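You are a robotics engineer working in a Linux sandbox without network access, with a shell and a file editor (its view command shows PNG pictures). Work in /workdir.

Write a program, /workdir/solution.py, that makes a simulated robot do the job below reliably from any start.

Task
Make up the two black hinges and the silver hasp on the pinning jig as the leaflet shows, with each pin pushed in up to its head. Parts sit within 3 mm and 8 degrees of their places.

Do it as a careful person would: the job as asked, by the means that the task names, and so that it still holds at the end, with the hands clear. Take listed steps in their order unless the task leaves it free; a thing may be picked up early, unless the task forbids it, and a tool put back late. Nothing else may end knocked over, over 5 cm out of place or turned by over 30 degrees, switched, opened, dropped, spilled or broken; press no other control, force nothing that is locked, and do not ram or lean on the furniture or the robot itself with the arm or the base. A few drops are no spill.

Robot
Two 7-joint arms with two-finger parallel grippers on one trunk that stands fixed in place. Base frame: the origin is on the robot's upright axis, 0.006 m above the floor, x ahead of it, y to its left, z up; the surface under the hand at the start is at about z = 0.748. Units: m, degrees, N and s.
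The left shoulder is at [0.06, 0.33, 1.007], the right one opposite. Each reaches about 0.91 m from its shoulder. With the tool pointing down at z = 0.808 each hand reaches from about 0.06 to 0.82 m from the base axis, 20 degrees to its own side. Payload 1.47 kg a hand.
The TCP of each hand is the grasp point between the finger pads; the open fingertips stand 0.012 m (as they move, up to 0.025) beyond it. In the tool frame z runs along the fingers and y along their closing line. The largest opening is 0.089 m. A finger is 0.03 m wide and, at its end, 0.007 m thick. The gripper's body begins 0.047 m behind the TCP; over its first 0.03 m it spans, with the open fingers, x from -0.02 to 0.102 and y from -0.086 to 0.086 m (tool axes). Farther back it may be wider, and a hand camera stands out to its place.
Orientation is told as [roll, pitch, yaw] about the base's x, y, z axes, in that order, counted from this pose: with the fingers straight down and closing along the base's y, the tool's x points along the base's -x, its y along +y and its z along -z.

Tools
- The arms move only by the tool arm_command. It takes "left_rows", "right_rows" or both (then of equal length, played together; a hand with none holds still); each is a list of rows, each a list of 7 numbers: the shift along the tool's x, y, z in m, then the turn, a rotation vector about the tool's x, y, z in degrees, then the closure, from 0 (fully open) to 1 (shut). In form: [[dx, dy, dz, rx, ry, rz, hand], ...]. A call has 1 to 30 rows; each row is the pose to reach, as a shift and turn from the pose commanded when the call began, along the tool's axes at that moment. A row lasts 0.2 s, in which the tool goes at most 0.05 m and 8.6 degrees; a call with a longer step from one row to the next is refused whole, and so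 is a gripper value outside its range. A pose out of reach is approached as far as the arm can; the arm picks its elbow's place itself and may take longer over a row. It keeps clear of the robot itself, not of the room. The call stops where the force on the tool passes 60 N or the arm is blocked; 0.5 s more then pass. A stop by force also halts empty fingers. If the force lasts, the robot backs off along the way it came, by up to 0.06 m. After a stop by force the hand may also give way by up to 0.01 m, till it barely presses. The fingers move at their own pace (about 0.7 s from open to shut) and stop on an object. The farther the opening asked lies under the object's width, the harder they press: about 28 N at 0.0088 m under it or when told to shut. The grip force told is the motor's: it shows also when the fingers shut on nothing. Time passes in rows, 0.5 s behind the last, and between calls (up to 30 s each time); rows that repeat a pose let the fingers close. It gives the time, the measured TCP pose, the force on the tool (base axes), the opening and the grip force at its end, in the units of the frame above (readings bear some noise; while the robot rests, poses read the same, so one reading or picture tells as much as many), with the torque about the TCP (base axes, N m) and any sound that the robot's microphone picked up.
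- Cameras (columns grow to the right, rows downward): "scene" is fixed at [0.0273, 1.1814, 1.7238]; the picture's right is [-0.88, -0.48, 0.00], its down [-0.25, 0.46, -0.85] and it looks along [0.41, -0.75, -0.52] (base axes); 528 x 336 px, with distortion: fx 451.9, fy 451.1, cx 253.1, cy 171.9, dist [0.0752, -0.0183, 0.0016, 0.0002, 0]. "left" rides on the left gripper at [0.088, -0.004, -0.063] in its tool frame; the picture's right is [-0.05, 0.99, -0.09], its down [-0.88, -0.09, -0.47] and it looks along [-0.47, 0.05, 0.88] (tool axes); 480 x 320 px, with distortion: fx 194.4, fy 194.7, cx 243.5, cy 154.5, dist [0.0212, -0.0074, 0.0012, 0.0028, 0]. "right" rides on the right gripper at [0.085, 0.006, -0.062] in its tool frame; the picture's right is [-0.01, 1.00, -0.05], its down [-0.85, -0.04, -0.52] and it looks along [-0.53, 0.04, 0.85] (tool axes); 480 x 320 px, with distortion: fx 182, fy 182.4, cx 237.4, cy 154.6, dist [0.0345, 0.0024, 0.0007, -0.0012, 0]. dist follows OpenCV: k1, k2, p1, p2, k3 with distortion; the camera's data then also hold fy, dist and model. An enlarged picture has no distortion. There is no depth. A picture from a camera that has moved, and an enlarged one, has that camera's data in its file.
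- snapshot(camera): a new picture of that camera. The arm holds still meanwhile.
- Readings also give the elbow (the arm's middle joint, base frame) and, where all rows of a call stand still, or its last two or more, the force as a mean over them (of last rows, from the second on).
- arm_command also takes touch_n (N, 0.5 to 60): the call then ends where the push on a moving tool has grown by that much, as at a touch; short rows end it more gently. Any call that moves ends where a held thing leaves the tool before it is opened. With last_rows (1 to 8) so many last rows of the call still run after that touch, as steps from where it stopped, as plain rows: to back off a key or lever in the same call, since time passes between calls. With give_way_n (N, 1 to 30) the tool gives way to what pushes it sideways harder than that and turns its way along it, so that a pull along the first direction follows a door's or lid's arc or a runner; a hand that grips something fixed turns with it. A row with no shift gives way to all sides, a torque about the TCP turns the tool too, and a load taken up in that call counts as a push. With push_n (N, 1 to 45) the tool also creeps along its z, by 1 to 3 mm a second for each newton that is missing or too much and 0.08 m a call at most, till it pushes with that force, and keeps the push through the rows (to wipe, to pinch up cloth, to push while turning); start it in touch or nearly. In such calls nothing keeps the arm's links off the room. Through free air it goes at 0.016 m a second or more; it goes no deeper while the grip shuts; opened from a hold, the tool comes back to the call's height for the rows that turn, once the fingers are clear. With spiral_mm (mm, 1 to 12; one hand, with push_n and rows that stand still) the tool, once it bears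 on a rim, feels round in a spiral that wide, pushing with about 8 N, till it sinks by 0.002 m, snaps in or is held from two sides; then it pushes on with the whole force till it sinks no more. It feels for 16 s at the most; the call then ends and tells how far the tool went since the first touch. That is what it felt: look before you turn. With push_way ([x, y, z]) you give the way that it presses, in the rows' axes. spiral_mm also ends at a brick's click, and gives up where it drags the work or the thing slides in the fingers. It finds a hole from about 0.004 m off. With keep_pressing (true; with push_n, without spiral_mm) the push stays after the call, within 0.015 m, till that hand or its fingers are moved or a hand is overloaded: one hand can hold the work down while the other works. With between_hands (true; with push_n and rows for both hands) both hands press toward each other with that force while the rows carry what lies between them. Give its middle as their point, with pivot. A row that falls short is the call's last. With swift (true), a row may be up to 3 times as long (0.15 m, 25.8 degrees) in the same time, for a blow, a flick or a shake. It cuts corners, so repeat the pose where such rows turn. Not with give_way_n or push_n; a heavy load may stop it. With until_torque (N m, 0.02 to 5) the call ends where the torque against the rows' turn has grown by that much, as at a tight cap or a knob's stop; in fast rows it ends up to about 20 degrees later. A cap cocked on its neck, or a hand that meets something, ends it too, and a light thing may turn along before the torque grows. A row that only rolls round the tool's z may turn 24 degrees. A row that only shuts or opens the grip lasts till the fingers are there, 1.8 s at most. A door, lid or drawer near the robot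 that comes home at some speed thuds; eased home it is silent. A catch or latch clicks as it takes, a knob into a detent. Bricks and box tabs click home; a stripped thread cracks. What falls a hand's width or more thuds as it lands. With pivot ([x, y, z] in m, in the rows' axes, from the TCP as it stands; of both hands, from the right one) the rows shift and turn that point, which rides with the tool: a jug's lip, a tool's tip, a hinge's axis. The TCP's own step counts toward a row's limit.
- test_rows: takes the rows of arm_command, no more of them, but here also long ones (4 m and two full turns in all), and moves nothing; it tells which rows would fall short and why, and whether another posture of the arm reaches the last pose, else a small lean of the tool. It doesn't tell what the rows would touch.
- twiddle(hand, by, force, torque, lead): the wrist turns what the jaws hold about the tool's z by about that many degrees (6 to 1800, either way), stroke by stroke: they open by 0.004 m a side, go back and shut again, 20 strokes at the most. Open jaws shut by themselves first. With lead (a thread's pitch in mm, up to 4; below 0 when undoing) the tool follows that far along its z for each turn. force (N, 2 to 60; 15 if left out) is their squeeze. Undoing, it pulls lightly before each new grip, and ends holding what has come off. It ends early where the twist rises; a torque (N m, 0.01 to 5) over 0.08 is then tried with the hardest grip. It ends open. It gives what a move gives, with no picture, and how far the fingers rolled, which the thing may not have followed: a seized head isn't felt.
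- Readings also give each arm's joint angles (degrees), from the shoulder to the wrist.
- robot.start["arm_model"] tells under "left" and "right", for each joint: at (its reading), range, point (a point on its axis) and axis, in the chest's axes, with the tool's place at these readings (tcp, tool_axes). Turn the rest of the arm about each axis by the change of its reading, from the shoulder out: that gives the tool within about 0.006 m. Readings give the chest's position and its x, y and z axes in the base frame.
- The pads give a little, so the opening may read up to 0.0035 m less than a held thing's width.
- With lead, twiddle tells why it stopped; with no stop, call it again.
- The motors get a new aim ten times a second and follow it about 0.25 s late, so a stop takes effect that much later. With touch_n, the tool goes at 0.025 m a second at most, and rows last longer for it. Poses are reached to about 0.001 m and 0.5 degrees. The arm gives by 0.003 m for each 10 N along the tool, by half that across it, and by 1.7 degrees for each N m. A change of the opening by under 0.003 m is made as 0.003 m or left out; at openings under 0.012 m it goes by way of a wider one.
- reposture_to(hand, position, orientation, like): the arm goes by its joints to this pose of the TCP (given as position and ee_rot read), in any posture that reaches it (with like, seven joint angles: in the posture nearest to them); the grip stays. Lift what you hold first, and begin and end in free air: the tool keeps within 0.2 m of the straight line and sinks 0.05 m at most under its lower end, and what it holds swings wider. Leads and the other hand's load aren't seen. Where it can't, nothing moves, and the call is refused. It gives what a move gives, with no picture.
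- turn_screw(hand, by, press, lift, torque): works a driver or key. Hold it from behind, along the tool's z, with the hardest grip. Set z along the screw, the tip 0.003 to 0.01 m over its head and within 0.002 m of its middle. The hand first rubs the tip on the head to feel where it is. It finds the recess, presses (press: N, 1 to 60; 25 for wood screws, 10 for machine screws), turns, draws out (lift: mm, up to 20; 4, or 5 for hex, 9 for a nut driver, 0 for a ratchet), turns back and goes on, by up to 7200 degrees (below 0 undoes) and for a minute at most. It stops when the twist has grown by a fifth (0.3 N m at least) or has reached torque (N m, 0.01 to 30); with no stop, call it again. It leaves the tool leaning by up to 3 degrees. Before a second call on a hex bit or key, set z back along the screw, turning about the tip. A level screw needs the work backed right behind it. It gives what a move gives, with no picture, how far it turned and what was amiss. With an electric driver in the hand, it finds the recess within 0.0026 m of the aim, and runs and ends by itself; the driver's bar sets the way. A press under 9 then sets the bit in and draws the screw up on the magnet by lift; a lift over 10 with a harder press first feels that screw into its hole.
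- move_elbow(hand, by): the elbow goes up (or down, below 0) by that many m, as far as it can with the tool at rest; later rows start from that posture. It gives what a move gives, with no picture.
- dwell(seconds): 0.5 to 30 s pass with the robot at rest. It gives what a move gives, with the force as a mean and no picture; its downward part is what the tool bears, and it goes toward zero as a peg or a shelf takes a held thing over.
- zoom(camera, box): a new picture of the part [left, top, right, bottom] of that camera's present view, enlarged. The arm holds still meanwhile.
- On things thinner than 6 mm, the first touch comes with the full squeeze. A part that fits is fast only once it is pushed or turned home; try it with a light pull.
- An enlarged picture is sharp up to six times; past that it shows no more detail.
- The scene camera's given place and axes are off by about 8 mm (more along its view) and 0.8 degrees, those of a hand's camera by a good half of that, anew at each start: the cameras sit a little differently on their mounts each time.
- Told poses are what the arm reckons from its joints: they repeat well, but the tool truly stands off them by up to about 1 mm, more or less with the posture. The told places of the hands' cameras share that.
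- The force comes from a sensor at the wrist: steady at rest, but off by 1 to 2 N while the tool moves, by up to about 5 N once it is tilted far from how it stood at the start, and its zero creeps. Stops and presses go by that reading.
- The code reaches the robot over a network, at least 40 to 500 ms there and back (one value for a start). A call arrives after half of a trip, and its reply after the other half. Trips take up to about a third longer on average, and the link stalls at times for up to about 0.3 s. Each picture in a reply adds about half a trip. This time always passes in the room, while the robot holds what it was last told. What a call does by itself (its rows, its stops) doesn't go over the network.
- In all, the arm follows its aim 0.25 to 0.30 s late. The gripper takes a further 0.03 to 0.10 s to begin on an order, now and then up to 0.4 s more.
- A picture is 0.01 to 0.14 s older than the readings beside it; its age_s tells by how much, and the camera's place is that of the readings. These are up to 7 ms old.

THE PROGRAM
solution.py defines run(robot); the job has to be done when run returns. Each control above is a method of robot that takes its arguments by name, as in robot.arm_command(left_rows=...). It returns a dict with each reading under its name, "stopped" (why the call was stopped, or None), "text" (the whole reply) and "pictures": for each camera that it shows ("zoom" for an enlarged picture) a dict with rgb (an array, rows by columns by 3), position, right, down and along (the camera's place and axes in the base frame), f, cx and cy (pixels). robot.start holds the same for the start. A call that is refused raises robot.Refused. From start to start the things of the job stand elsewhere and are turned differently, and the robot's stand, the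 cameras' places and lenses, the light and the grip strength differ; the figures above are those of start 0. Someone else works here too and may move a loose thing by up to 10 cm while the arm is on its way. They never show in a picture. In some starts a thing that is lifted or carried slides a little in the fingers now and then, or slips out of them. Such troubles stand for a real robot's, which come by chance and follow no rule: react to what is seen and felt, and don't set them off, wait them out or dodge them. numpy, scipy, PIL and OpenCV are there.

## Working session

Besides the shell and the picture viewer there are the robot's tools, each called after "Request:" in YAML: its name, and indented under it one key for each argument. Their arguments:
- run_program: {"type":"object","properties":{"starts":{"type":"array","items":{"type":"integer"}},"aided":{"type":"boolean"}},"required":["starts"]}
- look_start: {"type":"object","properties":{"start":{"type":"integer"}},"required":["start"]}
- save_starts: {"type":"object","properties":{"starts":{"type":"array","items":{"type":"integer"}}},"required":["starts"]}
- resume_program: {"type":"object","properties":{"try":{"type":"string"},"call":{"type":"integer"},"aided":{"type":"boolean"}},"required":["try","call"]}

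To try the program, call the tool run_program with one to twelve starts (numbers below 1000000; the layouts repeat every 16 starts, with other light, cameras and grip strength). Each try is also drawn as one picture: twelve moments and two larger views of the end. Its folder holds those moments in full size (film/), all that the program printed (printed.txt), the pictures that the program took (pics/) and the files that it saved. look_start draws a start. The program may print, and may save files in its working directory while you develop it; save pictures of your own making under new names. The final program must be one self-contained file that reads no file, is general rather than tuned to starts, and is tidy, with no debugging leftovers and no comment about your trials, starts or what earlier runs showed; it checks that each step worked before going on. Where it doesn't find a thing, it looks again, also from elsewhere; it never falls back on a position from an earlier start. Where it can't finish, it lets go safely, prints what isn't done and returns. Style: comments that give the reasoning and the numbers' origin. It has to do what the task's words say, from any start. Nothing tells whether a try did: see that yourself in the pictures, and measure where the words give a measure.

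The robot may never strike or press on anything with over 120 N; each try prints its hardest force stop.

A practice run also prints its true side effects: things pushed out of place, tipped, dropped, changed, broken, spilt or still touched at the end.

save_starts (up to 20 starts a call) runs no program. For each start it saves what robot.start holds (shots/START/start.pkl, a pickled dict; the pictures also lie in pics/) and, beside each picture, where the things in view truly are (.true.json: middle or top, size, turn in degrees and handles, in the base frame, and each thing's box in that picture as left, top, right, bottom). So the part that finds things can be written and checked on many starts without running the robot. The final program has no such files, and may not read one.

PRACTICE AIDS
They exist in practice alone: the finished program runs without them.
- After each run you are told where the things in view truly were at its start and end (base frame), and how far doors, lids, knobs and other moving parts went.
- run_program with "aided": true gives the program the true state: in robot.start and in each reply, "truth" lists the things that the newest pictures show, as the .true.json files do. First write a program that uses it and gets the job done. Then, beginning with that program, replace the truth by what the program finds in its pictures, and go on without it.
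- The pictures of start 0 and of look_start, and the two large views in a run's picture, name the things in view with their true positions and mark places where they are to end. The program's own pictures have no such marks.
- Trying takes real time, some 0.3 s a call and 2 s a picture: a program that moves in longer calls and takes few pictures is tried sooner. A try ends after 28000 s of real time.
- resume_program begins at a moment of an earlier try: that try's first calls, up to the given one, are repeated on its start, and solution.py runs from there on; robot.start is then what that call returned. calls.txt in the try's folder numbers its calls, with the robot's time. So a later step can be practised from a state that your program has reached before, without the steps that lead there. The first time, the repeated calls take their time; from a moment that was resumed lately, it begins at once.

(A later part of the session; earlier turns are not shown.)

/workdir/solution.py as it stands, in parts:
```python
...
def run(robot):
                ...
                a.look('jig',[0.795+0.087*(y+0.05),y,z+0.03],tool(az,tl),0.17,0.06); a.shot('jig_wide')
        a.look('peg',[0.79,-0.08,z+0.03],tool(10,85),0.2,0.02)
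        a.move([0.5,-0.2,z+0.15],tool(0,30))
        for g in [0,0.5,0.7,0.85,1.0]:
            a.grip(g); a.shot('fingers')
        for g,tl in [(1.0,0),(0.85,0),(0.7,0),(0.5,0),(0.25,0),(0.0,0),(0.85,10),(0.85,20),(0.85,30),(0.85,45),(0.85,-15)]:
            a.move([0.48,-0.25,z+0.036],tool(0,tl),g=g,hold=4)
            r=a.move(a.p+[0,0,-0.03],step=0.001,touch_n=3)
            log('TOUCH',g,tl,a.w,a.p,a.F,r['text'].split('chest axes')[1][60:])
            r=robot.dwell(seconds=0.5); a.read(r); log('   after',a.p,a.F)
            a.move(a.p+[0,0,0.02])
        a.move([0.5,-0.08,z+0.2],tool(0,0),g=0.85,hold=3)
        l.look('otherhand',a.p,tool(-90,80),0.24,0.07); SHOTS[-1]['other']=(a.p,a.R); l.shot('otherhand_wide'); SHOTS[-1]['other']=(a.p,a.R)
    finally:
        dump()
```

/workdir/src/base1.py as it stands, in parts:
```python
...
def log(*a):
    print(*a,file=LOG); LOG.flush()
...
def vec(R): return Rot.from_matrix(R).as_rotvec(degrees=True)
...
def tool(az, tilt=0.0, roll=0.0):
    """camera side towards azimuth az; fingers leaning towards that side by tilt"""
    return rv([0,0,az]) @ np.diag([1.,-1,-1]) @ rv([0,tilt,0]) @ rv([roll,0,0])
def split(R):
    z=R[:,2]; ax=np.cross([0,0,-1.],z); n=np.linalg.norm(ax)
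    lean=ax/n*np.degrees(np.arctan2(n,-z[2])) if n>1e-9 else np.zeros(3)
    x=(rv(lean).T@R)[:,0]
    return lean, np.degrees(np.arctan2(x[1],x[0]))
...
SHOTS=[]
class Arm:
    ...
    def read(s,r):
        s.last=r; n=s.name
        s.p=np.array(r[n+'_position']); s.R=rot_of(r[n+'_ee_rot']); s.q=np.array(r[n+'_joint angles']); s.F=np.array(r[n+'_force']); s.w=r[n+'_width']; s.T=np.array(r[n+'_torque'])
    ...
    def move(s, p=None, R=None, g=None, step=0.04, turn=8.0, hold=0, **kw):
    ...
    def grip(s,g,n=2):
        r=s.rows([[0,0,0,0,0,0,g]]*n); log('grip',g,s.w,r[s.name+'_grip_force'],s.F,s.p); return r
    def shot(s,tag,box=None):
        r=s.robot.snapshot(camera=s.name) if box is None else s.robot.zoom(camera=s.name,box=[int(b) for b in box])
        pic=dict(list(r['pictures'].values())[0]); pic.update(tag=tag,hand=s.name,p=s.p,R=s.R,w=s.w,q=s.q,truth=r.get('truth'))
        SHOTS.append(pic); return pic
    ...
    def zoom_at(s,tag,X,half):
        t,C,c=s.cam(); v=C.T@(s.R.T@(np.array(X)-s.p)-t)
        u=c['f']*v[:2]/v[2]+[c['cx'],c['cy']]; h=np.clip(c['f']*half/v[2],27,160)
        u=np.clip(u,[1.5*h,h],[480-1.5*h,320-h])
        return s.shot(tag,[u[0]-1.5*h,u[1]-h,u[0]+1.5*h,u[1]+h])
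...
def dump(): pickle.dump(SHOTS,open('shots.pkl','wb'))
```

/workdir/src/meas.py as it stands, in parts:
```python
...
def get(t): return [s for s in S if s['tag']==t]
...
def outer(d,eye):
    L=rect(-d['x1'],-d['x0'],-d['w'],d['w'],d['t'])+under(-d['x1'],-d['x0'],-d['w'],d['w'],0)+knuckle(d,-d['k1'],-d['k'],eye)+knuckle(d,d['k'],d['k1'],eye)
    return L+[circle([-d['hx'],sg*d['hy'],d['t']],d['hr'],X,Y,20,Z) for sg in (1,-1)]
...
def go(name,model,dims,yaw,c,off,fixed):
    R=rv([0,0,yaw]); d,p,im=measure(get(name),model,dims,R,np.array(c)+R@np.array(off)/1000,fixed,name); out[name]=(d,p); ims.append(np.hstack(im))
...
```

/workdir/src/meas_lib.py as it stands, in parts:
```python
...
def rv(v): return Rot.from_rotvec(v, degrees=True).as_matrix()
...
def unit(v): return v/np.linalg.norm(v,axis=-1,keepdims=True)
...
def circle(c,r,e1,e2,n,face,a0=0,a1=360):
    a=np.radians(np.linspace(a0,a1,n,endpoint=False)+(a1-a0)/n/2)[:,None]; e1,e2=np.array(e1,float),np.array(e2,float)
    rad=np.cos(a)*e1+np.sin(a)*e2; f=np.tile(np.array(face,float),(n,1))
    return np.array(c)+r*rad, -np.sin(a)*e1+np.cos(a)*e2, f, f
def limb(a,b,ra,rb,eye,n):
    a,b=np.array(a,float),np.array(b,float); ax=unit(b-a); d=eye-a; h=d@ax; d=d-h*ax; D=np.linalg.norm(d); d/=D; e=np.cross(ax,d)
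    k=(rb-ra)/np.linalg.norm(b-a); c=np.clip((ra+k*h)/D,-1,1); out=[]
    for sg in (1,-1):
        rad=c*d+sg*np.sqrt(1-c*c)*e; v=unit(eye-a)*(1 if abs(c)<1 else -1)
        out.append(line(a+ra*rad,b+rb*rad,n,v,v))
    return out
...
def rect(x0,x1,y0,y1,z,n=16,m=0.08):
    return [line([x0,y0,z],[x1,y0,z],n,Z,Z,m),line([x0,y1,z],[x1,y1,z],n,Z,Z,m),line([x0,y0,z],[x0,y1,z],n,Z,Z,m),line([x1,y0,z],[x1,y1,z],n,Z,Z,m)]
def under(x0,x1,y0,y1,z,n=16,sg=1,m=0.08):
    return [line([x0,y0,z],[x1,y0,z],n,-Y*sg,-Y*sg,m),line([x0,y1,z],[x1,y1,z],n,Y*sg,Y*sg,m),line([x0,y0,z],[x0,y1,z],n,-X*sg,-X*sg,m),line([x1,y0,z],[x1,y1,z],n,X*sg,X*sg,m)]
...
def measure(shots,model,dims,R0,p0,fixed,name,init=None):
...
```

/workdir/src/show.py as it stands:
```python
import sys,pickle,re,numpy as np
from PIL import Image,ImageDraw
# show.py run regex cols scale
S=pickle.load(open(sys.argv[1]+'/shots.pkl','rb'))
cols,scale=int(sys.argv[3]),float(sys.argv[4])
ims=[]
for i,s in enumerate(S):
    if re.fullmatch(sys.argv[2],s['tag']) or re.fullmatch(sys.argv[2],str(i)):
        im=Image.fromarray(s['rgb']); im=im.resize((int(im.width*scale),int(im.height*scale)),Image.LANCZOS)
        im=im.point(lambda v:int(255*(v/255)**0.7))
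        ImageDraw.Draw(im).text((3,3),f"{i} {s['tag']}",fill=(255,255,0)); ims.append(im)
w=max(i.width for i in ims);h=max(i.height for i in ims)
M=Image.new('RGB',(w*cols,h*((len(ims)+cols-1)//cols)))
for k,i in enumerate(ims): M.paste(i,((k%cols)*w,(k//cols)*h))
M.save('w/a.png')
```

View /workdir/w/a.png

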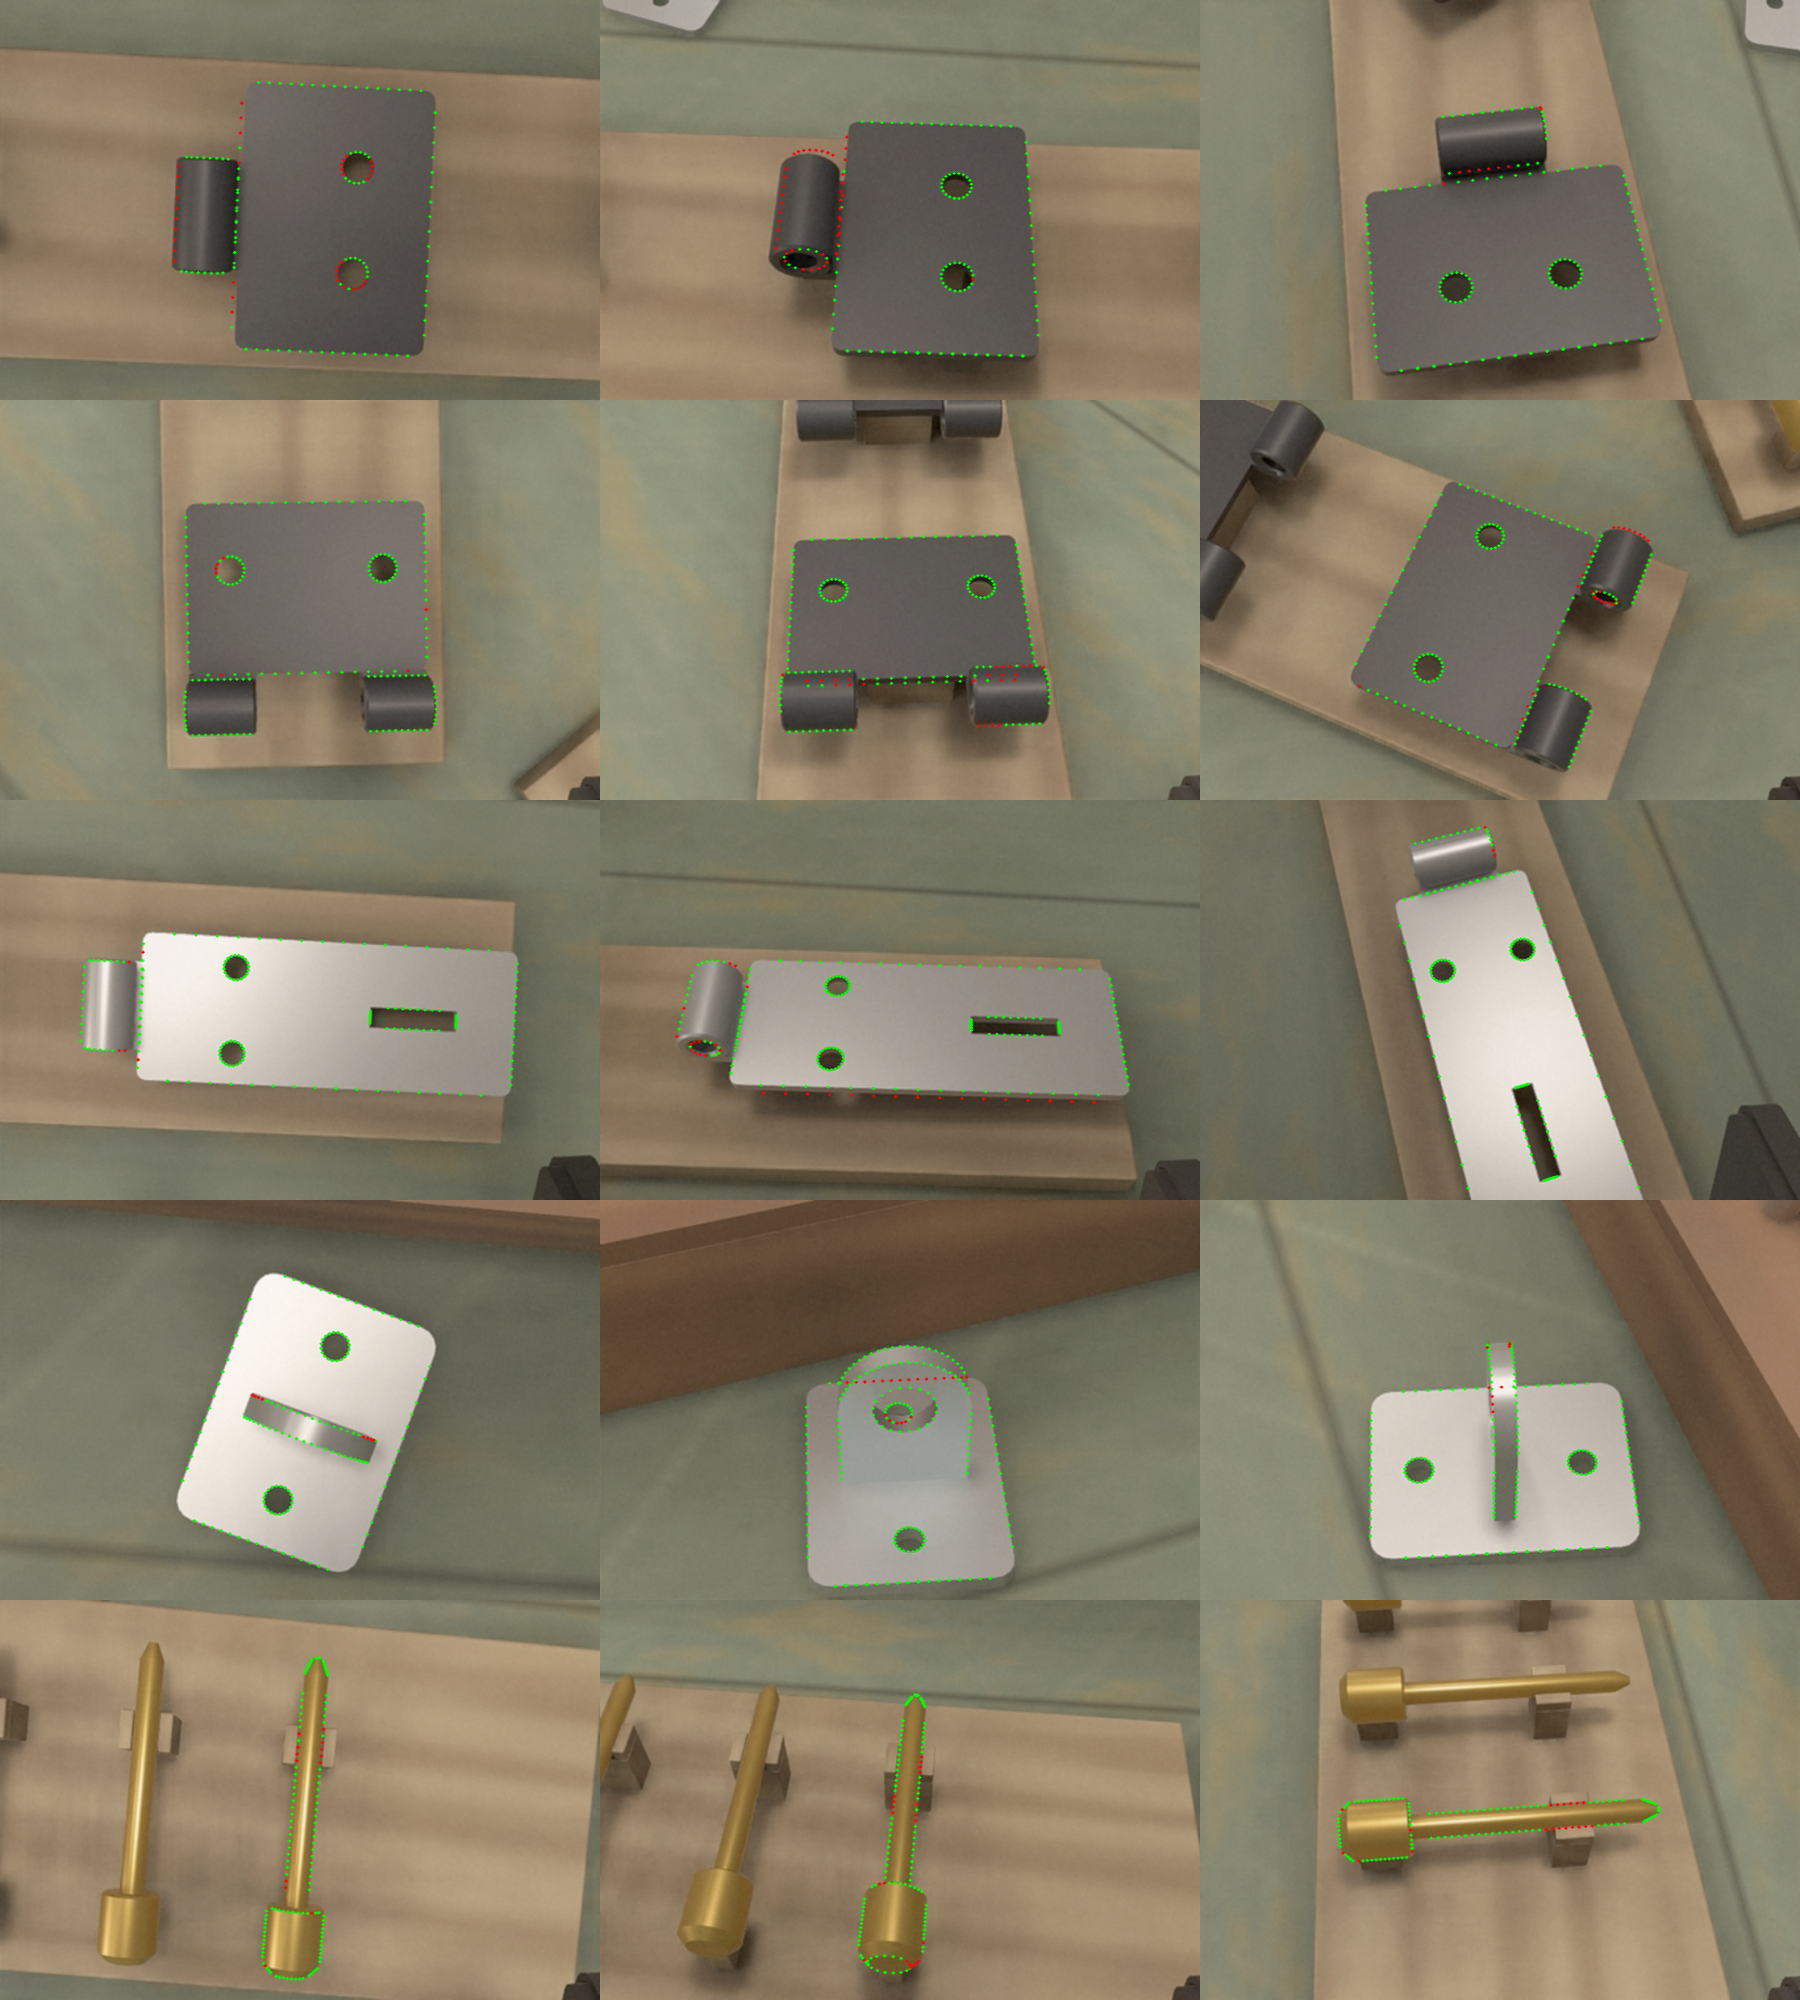

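```bash
cd /workdir; export OMP_NUM_THREADS=1 OPENBLAS_NUM_THREADS=1; python3 - <<'EOF'
import json,numpy as np
rows=[]
for s in range(16):
    T={}
    for cam in ['scene','right','left']:
        for t in json.load(open(f'shots/{s}/pics/000_{cam}.true.json'))['things']: T[t['name']]=np.array(t['size'])*1000
    m=np.array([T['outer hinge leaf'][1],T['slotted hasp strap'][1],T['trunk staple'][0],T['trunk staple'][1]]); n=np.array([50,34,28,38])
    rows.append((T,((m-.5)/n).max(),((m+.5)/n).min()))
ok=[]
for r in np.arange(5.3,6.2,0.05):
  for t in np.arange(2,3.3,0.1):
    for L in np.arange(63,66,0.1):
        good=True; ss=[]
        for T,lo,hi in rows:
            m=np.array([T['outer hinge leaf'][0],T['outer hinge leaf'][2],T['slotted hasp strap'][0],T['trunk staple'][2],T['long hinge pin'][2]]); n=np.array([42+r,2*r,94+r,24+t,L])
            a,b=max(lo,((m-.5)/n).max()),min(hi,((m+.5)/n).min()); ss.append((round(a,3),round(b,3)))
            if a>b: good=False;break
        if good: ok.append((r,t,L)); last=ss
ok=np.array(ok); print(ok.min(0),ok.max(0)) if len(ok) else print('none'); print([(float(a),float(b)) for a,b in last])
EOF
cat > src/meas2.py <<'EOF'
exec(open('src/meas.py').read().split("base=dict")[0])
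base=dict(r=6.27,x0=6.9,x1=46.2,w=27.5,t=2.64,k=11.1,hx=30.8,hy=11,hr=3.2,mouth=4.2)
go('inner',inner,base,-95,[0.606,-0.257,0.769],[-20,0,0],['w','t','x1'])
go('outer',outer,dict(base,k=12.2,k1=27.5,hy=17.6),-136,[0.608,0.134,0.770],[20,0,0],['w','x1'])
go('strap',inner,dict(base,x1=103.4,w=18.7,s0=65.8,s1=88.2,sw=2.6),-95,[0.596,-0.377,0.769],[-48.6,0,0],['x1','hx'])
def peg(d,x,y,eye):
    return [circle([x,y,d['ph']],d['pt'],X,Y,10,Z)]+limb([x,y,0],[x,y,d['pc']],d['pr'],d['pr'],eye,3)+limb([x,y,d['pc']],[x,y,d['ph']],d['pr'],d['pt'],eye,4)
def jig(d,eye):
    L=[]
    for i in (-1,0,1):
        for x,y in ((-30.8,17.6),(30.8,11)):
            for sg in (1,-1): L+=peg(d,i*d['pitch']+x,sg*y,eye)
    L+=rect(d['xa'],d['xb'],d['ya'],d['yb'],0,120,0.02)[:2]+rect(d['xa'],d['xb'],d['ya'],d['yb'],0,20)[2:]+rect(d['p0'],d['p1'],-d['pw'],d['pw'],0)+under(d['p0'],d['p1'],-d['pw'],d['pw'],-d['pd'],sg=-1)+under(d['xa'],d['xb'],d['ya'],d['yb'],-d['H'],100)[:1]
    return L
J=get('jig')
def tri(obs):
    A=np.zeros((3,3));b=np.zeros(3)
    for s,u,v in obs:
        r=unit(s['along']+s['right']*(u-s['cx'])/s['f']+s['down']*(v-s['cy'])/s['f']); M=np.eye(3)-np.outer(r,r); A+=M;b+=M@s['position']
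    return np.linalg.solve(A,b)
k=1.2
pts=[((67,169),(675-576,131)),((55,292),(618-576,217)),((280,210),(855-576,181)),((273,286),(834-576,241)),((380,184),(957-576,191)),((483,193),(1063-576,210)),((370,324),(937-576,313))]
W=np.array([tri([(J[0],a[0]/k,a[1]/k),(J[1],b[0]/k,b[1]/k)]) for a,b in pts]); print(W*1000)
pts=[((1201-1152,153),(85,504-384)),((1414-1152,194),(263,553-384)),((1635-1152,190),(486,577-384))]
W2=np.array([tri([(J[2],a[0]/k,a[1]/k),(J[3],b[0]/k,b[1]/k)]) for a,b in pts]); print(W2*1000)
pitch=np.linalg.norm(W2[0]-W2[2])*1000; print('pitch',pitch)
c=W[:4].mean(0); c[2]=W[4:,2].mean()
d,p,im=measure(J,jig,dict(pitch=pitch,ph=7.5,pt=1.35,pr=2.75,pc=3.3,xa=-190,xb=235,ya=-27.5,yb=42,p0=pitch+61,p1=pitch+93,pw=21.6,pd=3,H=30),rv([0,0,-95]),c+rv([0,0,-95])@[-pitch/1000,0,0],[],'jig')
cv2.imwrite('w/a.png',np.vstack([np.hstack(im[:2]),np.hstack([im[3],ims[0][:,624:1248]])])[...,::-1])
EOF
python3 src/meas2.py
```

```text
[ 5.7  2.3 64.9] [ 5.75  2.5  65.1 ]
[(1.098, 1.098), (1.074, 1.075), (1.028, 1.03), (0.937, 0.945), (0.857, 0.867), (1.044, 1.048), (0.899, 0.907), (1.03, 1.037), (0.995, 0.997), (1.099, 1.103), (0.997, 1.0), (1.05, 1.052), (0.857, 0.867), (0.982, 0.985), (0.947, 0.95), (1.013, 1.015)]
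inner {'r': 6.21, 'x0': 6.91, 'x1': 46.2, 'w': 27.5, 't': 2.64, 'k': 11.29, 'hx': 30.78, 'hy': 10.98, 'hr': 3.22, 'mouth': 3.99} med res 0.083
outer {'r': 6.16, 'x0': 6.89, 'x1': 46.2, 'w': 27.5, 't': 2.47, 'k': 12.3, 'hx': 30.77, 'hy': 17.59, 'hr': 3.22, 'mouth': 2.85, 'k1': 27.55} med res 0.089
strap {'r': 6.29, 'x0': 7.01, 'x1': 103.4, 'w': 18.79, 't': 2.69, 'k': 10.83, 'hx': 30.8, 'hy': 11.0, 'hr': 3.15, 'mouth': 3.19, 's0': 65.79, 's1': 88.21, 'sw': 2.63} med res 0.069
[[ 791.574 -138.035  788.214]
 [ 756.824 -133.88   789.041]
 [ 777.487 -197.686  789.191]
 [ 755.768 -194.88   789.839]
 [ 784.089 -228.47   781.164]
 [ 780.228 -259.897  781.848]
 [ 741.88  -223.621  782.691]]
[[ 806.87   -11.77   787.877]
 [ 792.74   -72.051  788.889]
 [ 791.473 -136.859  789.489]]
pitch 126.04361334108941
jig {'pitch': 126.46, 'ph': 7.66, 'pt': 1.26, 'pr': 2.86, 'pc': 4.42, 'xa': -194.15, 'xb': 237.29, 'ya': -27.54, 'yb': 44.04, 'p0': 187.4, 'p1': 219.44, 'pw': 21.51, 'pd': 0.04, 'H': 34.77} med res 0.07
```

View /workdir/w/a.png

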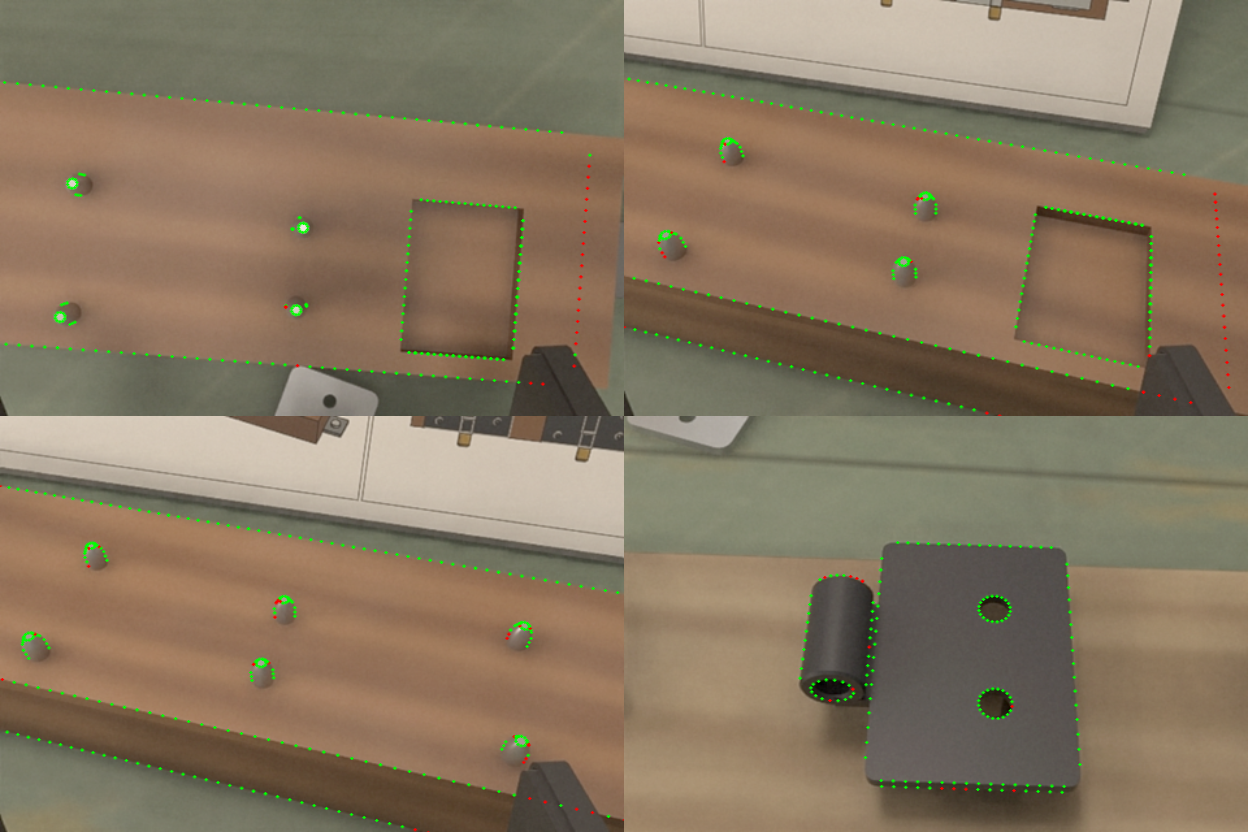

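```bash
cd /workdir
cat src/base1.py > solution.py; cat >> solution.py <<'EOF'
np.set_printoptions(suppress=True,linewidth=200)
import time,os
def run(robot):
    a = Arm(robot,'right'); l=Arm(robot,'left')
    z=0.823
    log(os.cpu_count(), os.environ.get('OMP_NUM_THREADS'))
    try:
        r=robot.reposture_to(hand='left',position=[0.5,0.4,z+0.28],orientation=[0,30,180],like=[0,-20,0,120,0,50,0]); l.read(r); log(r['t'],l.p,split(l.R),l.q,r['text'].split('chest axes')[1][60:])
        r=robot.reposture_to(hand='right',position=[0.5,-0.5,z+0.28],orientation=[0,30,180],like=[0,-20,0,120,0,50,0]); a.read(r); log(r['t'],a.p,split(a.R),a.q)
        a.shot('wide'); 
        try:
            p=a.shot('full',[0,0,480,320]); log(p['f'],p['cx'],p['cy'],SHOTS[0]['f'],SHOTS[0]['fy'],SHOTS[0]['cx'],SHOTS[0]['cy'])
        except robot.Refused as e: log('refused',e)
        a.move([0.5,-0.58,z+0.12],tool(0,20))
        a.zoom_at('fing',a.p,0.04); a.zoom_at('fing',a.p+a.R[:,1]*0.045,0.02)
        a.grip(0.7); a.zoom_at('fing',a.p+a.R[:,2]*0.005,0.025)
        r=robot.test_rows(right_rows=[[0.2,0,0,0,0,0,0],[0.5,0,0,0,0,0,0]]); log(r)
        r=robot.test_rows(right_rows=[[0.1,0,0,0,0,0,0]]); log(r)
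        P=np.array([0.74,-0.1,z+0.10]); R=tool(-9,28)
        a.move(P,R)
        def err(t): log(t,np.round((a.p-P)*1000,1),np.round(vec(a.R@R.T),1),a.F)
        for i in range(2): a.read(robot.dwell(seconds=1)); err('dwell')
        for i in range(4): a.rows([[*(a.R.T@(P-a.p)),*vec(a.R.T@R),a.g]]); err('corr')
        for i in range(2): a.rows([[0,0,0,0,0,0,a.g]]); err('zero')
        for d in [(0,0,-3)]*4+[(0,0,3)]*3+[(0,0,-10),(0.3,0,0),(0.3,0,0),(0.3,0,0),(-0.3,0,0),(-0.3,0,0),(-0.3,0,0),(0,0.3,0),(0,0.3,0),(0,0.3,0),(0,-0.3,0),(0,-0.3,0),(0,-0.3,0),(5,0,0),(5,0,0),(20,0,0),(-20,0,0)]:
            d=np.array(d)/1000; P=P+d; a.rows([[*(R.T@d),0,0,0,a.g]]); err(str(d*1000))
        log(a.last['right_elbow'],a.q)
        r=robot.move_elbow(hand='right',by=0.2); a.read(r); err('elbow'); log(r['right_elbow'],a.q,r['t'],r['text'].split('chest axes')[1][60:])
        a.move([0.5,-0.55,z+0.05],tool(0,20))
        r=a.move(a.p+[0,0,-0.03],step=0.003,touch_n=1.5); log({k:v for k,v in r.items() if k not in('text',) and not k.startswith('left')})
        for i in range(4): a.rows([[*(a.R.T@[0,0,-0.0007]),0,0,0,a.g]]*2); log(a.p,a.F,a.T)
        a.move(a.p+[0,0,0.03])
    finally:
        dump()
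EOF
```

```text
(no output)
```

Request:
run_program:
  starts: [1]
  aided: true

```text
start 1: the program ran to its end; ended at 62 s after 52 calls; force stops 0; side effects: none; picture: runs/005_start1/film.png
truly, at the start (base frame, m): outer hinge leaf middle [0.568, 0.228, 0.854], turned -111.0 degrees; inner hinge leaf middle [0.509, -0.164, 0.854], turned -74.0 degrees; long hinge pin middle [0.647, 0.086, 0.85], turned -110.0 degrees; outer hinge leaf middle [0.546, 0.139, 0.854], turned 159.0 degrees; inner hinge leaf middle [0.534, -0.252, 0.854], turned -74.0 degrees; long hinge pin middle [0.632, 0.046, 0.85], turned -110.0 degrees; outer hasp leaf middle [0.599, 0.312, 0.854], turned -111.0 degrees; slotted hasp strap middle [0.567, -0.369, 0.854], turned -74.0 degrees; long hinge pin middle [0.618, 0.005, 0.85], turned -110.0 degrees; trunk staple middle [0.666, -0.265, 0.837], turned -16.0 degrees; inner leaf board middle [0.541, -0.277, 0.835], turned -74.0 degrees; pin board middle [0.623, 0.015, 0.837], turned -110.0 degrees; outer leaf board middle [0.568, 0.23, 0.836], turned -111.0 degrees
truly, at the end (base frame, m): outer hinge leaf middle [0.568, 0.228, 0.854], turned -111.0 degrees; inner hinge leaf middle [0.509, -0.164, 0.854], turned -74.0 degrees; long hinge pin middle [0.647, 0.086, 0.85], turned -110.0 degrees; outer hinge leaf middle [0.546, 0.139, 0.854], turned 159.0 degrees; inner hinge leaf middle [0.534, -0.252, 0.854], turned -74.0 degrees; long hinge pin middle [0.632, 0.046, 0.85], turned -110.0 degrees; outer hasp leaf middle [0.599, 0.312, 0.854], turned -111.0 degrees; slotted hasp strap middle [0.567, -0.369, 0.854], turned -74.0 degrees; long hinge pin middle [0.618, 0.005, 0.85], turned -110.0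 degrees; trunk staple middle [0.666, -0.265, 0.837], turned -16.0 degrees; inner leaf board middle [0.541, -0.277, 0.835], turned -74.0 degrees; outer leaf board middle [0.568, 0.23, 0.836], turned -111.0 degrees; large thumb nut middle [0.575, 0.673, 0.842], turned -148.0 degrees; guide plate middle [0.719, 0.602, 0.851], turned 32.0 degrees; back stop middle [0.682, 0.661, 0.851], turned -148.0 degrees; plate board middle [0.682, 0.661, 0.835], turned -148.0 degrees
```

```bash
cd /workdir; cut -c1-700 runs/005_start1/log.txt | sed "s/'truth.*//"; python3 src/show.py runs/005_start1 'fing' 3 1.3
```

```text
2 1
3.5 [0.5001 0.3999 1.1024] (array([  0.26108131, -29.69946444,   0.        ]), np.float64(0.15302908918332406)) [ -5.6 -28.3  -4.5 132.6   3.7  46.3 -11.9] 
6.8 [ 0.5    -0.5002  1.1032] (array([  0.104655  , -29.79996861,   0.        ]), np.float64(0.026607948945381633)) [  2.9 -24.1 -24.3 126.8   1.5  47.5 -22.8]
212.4 240.9 160.5 216.1 216.4 241.0 160.7
move right [ 0.5   -0.58   0.943] err mm [ 0.3 -0.6 -0.6] [-0.1  0.  -0.1] q [  4.7  -2.3 -37.2 129.1  15.5  36.6 -43.7] F [ 0.   0.1 -0.1] w 0.0887 None
grip 0.7 0.0267 0.1 [ 0.   0.2 -0.1] [ 0.5004 -0.5802  0.9428]
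{'stopped': None, 'text': 'right hand would fall short: row 2 (row 2: the arm is stretched; short by 0.212 m and 0.0 degrees; no clear posture reaches the last pose from here)', 'right hand would fall short': 'row 2 (row 2: the arm is stretched; short by 0.212 m and 0.0 degrees; no clear posture reaches the last pose from here)', 
{'stopped': None, 'text': 'every row is in reach', 'every row is in reach': '', 
move right [ 0.74  -0.1    0.923] err mm [-0.8 -0.3  2.1] [-0.  -0.2  0.3] q [ 36.1  36.2 -19.   85.1  -5.5  36.   35.4] F [0.1 0.1 0.1] w 0.0267 None
dwell [-0.9 -0.3  2. ] [-0.  -0.2  0.3] [-0.1  0.1 -0.1]
dwell [-0.9 -0.4  2. ] [-0.  -0.2  0.3] [-0.1  0.1 -0.1]
corr [ 0.1  1.3 -1. ] [-0.  -0.2 -0.2] [-0.1  0.2  0.3]
corr [-0.2  0.1  0.6] [ 0.1  0.2 -0.2] [0.3 0.1 0.1]
corr [-0.2  0.1 -0.5] [ 0.1  0.2 -0.2] [ 0.1  0.2 -0.1]
corr [ 0.8 -0.9  0.6] [0.1 0.3 0.3] [-0.3  0.2  0.1]
zero [ 0.8 -0.9  0.6] [0.1 0.2 0.3] [-0.2  0.2  0. ]
zero [ 0.8 -0.9  0.6] [0.1 0.2 0.3] [0.  0.4 0.1]
[ 0.  0. -3.] [ 0.3 -0.9  0.6] [0.1 0.2 0.3] [0.1 0.  0.3]
[ 0.  0. -3.] [ 0.6 -0.6  0.6] [0.1 0.2 0.3] [0.2 0.1 0.2]
[ 0.  0. -3.] [ 0.3 -0.7 -0.2] [0.1 0.3 0.3] [0.2 0.2 0.1]
[ 0.  0. -3.] [ 0.4 -0.7  0.1] [0.1 0.3 0.3] [-0.1  0.3  0.1]
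[0. 0. 3.] [ 0.6 -0.7  0.9] [0.1 0.2 0.3] [ 0.2  0.2 -0.1]
[0. 0. 3.] [ 0.4 -0.6  0.9] [0.1 0.2 0.3] [0.2 0.2 0. ]
[0. 0. 3.] [ 0.3 -0.7  0.1] [0.1 0.3 0.3] [ 0.1  0.3 -0.5]
[  0.   0. -10.] [ 0.8 -0.8  0.5] [-0.3  0.1  0.4] [0.2 0.3 0. ]
[0.3 0.  0. ] [ 0.2 -0.4  0.2] [-0.3  0.   0.5] [0.  0.2 0.1]
[0.3 0.  0. ] [ 0.  -0.4  0.2] [-0.3  0.   0.5] [-0.1  0.2  0.1]
[0.3 0.  0. ] [ 0.9 -0.9  0.2] [-0.3  0.   0.5] [0.  0.4 0.1]
[-0.3  0.   0. ] [ 1.  -0.2  0.4] [-0.3  0.   0.5] [0.  0.2 0. ]
[-0.3  0.   0. ] [ 0.2 -0.7  0.1] [-0.3  0.   0.5] [ 0.1  0.  -0.1]
[-0.3  0.   0. ] [ 0.6 -0.6  0.1] [-0.3  0.   0.5] [0.1 0.3 0.1]
[0.  0.3 0. ] [ 0.6 -1.   0.1] [-0.3  0.   0.5] [ 0.3  0.2 -0.2]
[0.  0.3 0. ] [0.2 0.  0.1] [-0.3 -0.1  0.5] [-0.1  0.1  0.3]
[0.  0.3 0. ] [ 0.2 -0.4  0. ] [-0.3  0.   0.5] [-0.1  0.   0.2]
[ 0.  -0.3  0. ] [ 0.2 -0.1  0. ] [-0.3  0.   0.5] [-0.1  0.2  0.2]
[ 0.  -0.3  0. ] [0.2 0.2 0. ] [-0.3  0.   0.5] [0.1 0.4 0. ]
[ 0.  -0.3  0. ] [ 0.6 -0.6  0.1] [-0.3  0.   0.4] [-0.1  0.4  0.1]
[5. 0. 0.] [ 0.2 -0.1  0.6] [-0.3  0.   0.4] [-0.1  0.1 -0.1]
[5. 0. 0.] [ 0.  -0.1  0.3] [-0.3  0.   0.5] [-0.2  0.2  0.1]
[20.  0.  0.] [ 0.3 -0.1  0.1] [-0.3  0.1  0.4] [0.  0.5 0.3]
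[-20.   0.   0.] [ 0.6 -0.2  0.2] [-0.3 -0.1  0.5] [0.  0.3 0. ]
[0.2539, -0.2148, 1.2011] [ 34.9  39.5 -18.3  82.1  -5.1  35.8  35.1]
elbow [ 0.7 -0.1  0. ] [-0.3  0.   0.5] [-0.1  0.4  0. ]
[0.2539, -0.2148, 1.2011] [ 34.9  39.5 -18.3  82.   -5.1  35.9  35.1] 50.6 
move right [ 0.5   -0.55   0.873] err mm [-1.4  0.5 -1.8] [-0.  -0.2 -0. ] q [ -7.1   2.9 -20.8 137.   25.8  24.4 -49.9] F [0.4 0.5 0. ] w 0.0267 None
move right [ 0.4986 -0.5495  0.8412] err mm [ 0.1 -0.1 11.6] [ 0.  -0.  -0.1] q [ -7.5   5.7 -19.9 137.2  30.2  22.  -53.5] F [-0.1  0.1  0.5] w 0.0267 stopped in row 9 (right hand): the force on the tool changed by as much as was asked; the commanded pose now lies on the row's line, as far along as the tool got
{'stopped': "stopped in row 9 (right hand): the force on the tool changed by as much as was asked; the commanded pose now lies on the row's line, as far along as the tool got", 't': 56.4, 'right_position': [0.4987, -0.5496, 0.8528], 'right_ee_rot': [0.0, 20.2, 179.9], 'right_force': [-0.1, 0.1, 0.5], 'right_torque': [-0.03, 0.01, 0.0], 'right_width': 0.0267, 'right_grip_force': 0.1, 'right_joint angles': [-7.5, 5.7, -19.9, 137.2, 30.2, 22.0, -53.5], 'right_elbow': [0.1351, -0.358, 1.2941], "right joints allow a turn about the tool's z of": [230.0, -120.0], 'chest position': [-0.0, -0.0001, 1.0068], 'chest axes': [[1.0, 0.0, 0.0], [0.0, 1.0, 0.0], [0.0, 0.0, 1.0]], 'stopped in row 9 (right ha
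[ 0.4988 -0.5497  0.8528] [-0.1  0.4  2.5] [-0.02  0.02 -0.01]
[ 0.4988 -0.5497  0.8528] [0.1 0.3 2.6] [-0.02  0.01  0.  ]
[ 0.4988 -0.5497  0.8528] [-1.1  0.8  4.8] [0.01 0.04 0.01]
[ 0.4988 -0.5497  0.8528] [-2.   1.5  6.8] [0.   0.07 0.  ]
move right [ 0.4988 -0.5497  0.8828] err mm [-0.2  0.3 -3.7] [-0.1  0.1 -0. ] q [ -7.    1.9 -21.2 136.7  23.6  25.4 -47.9] F [-0.5  0.2 -0.1] w 0.0267 None
```

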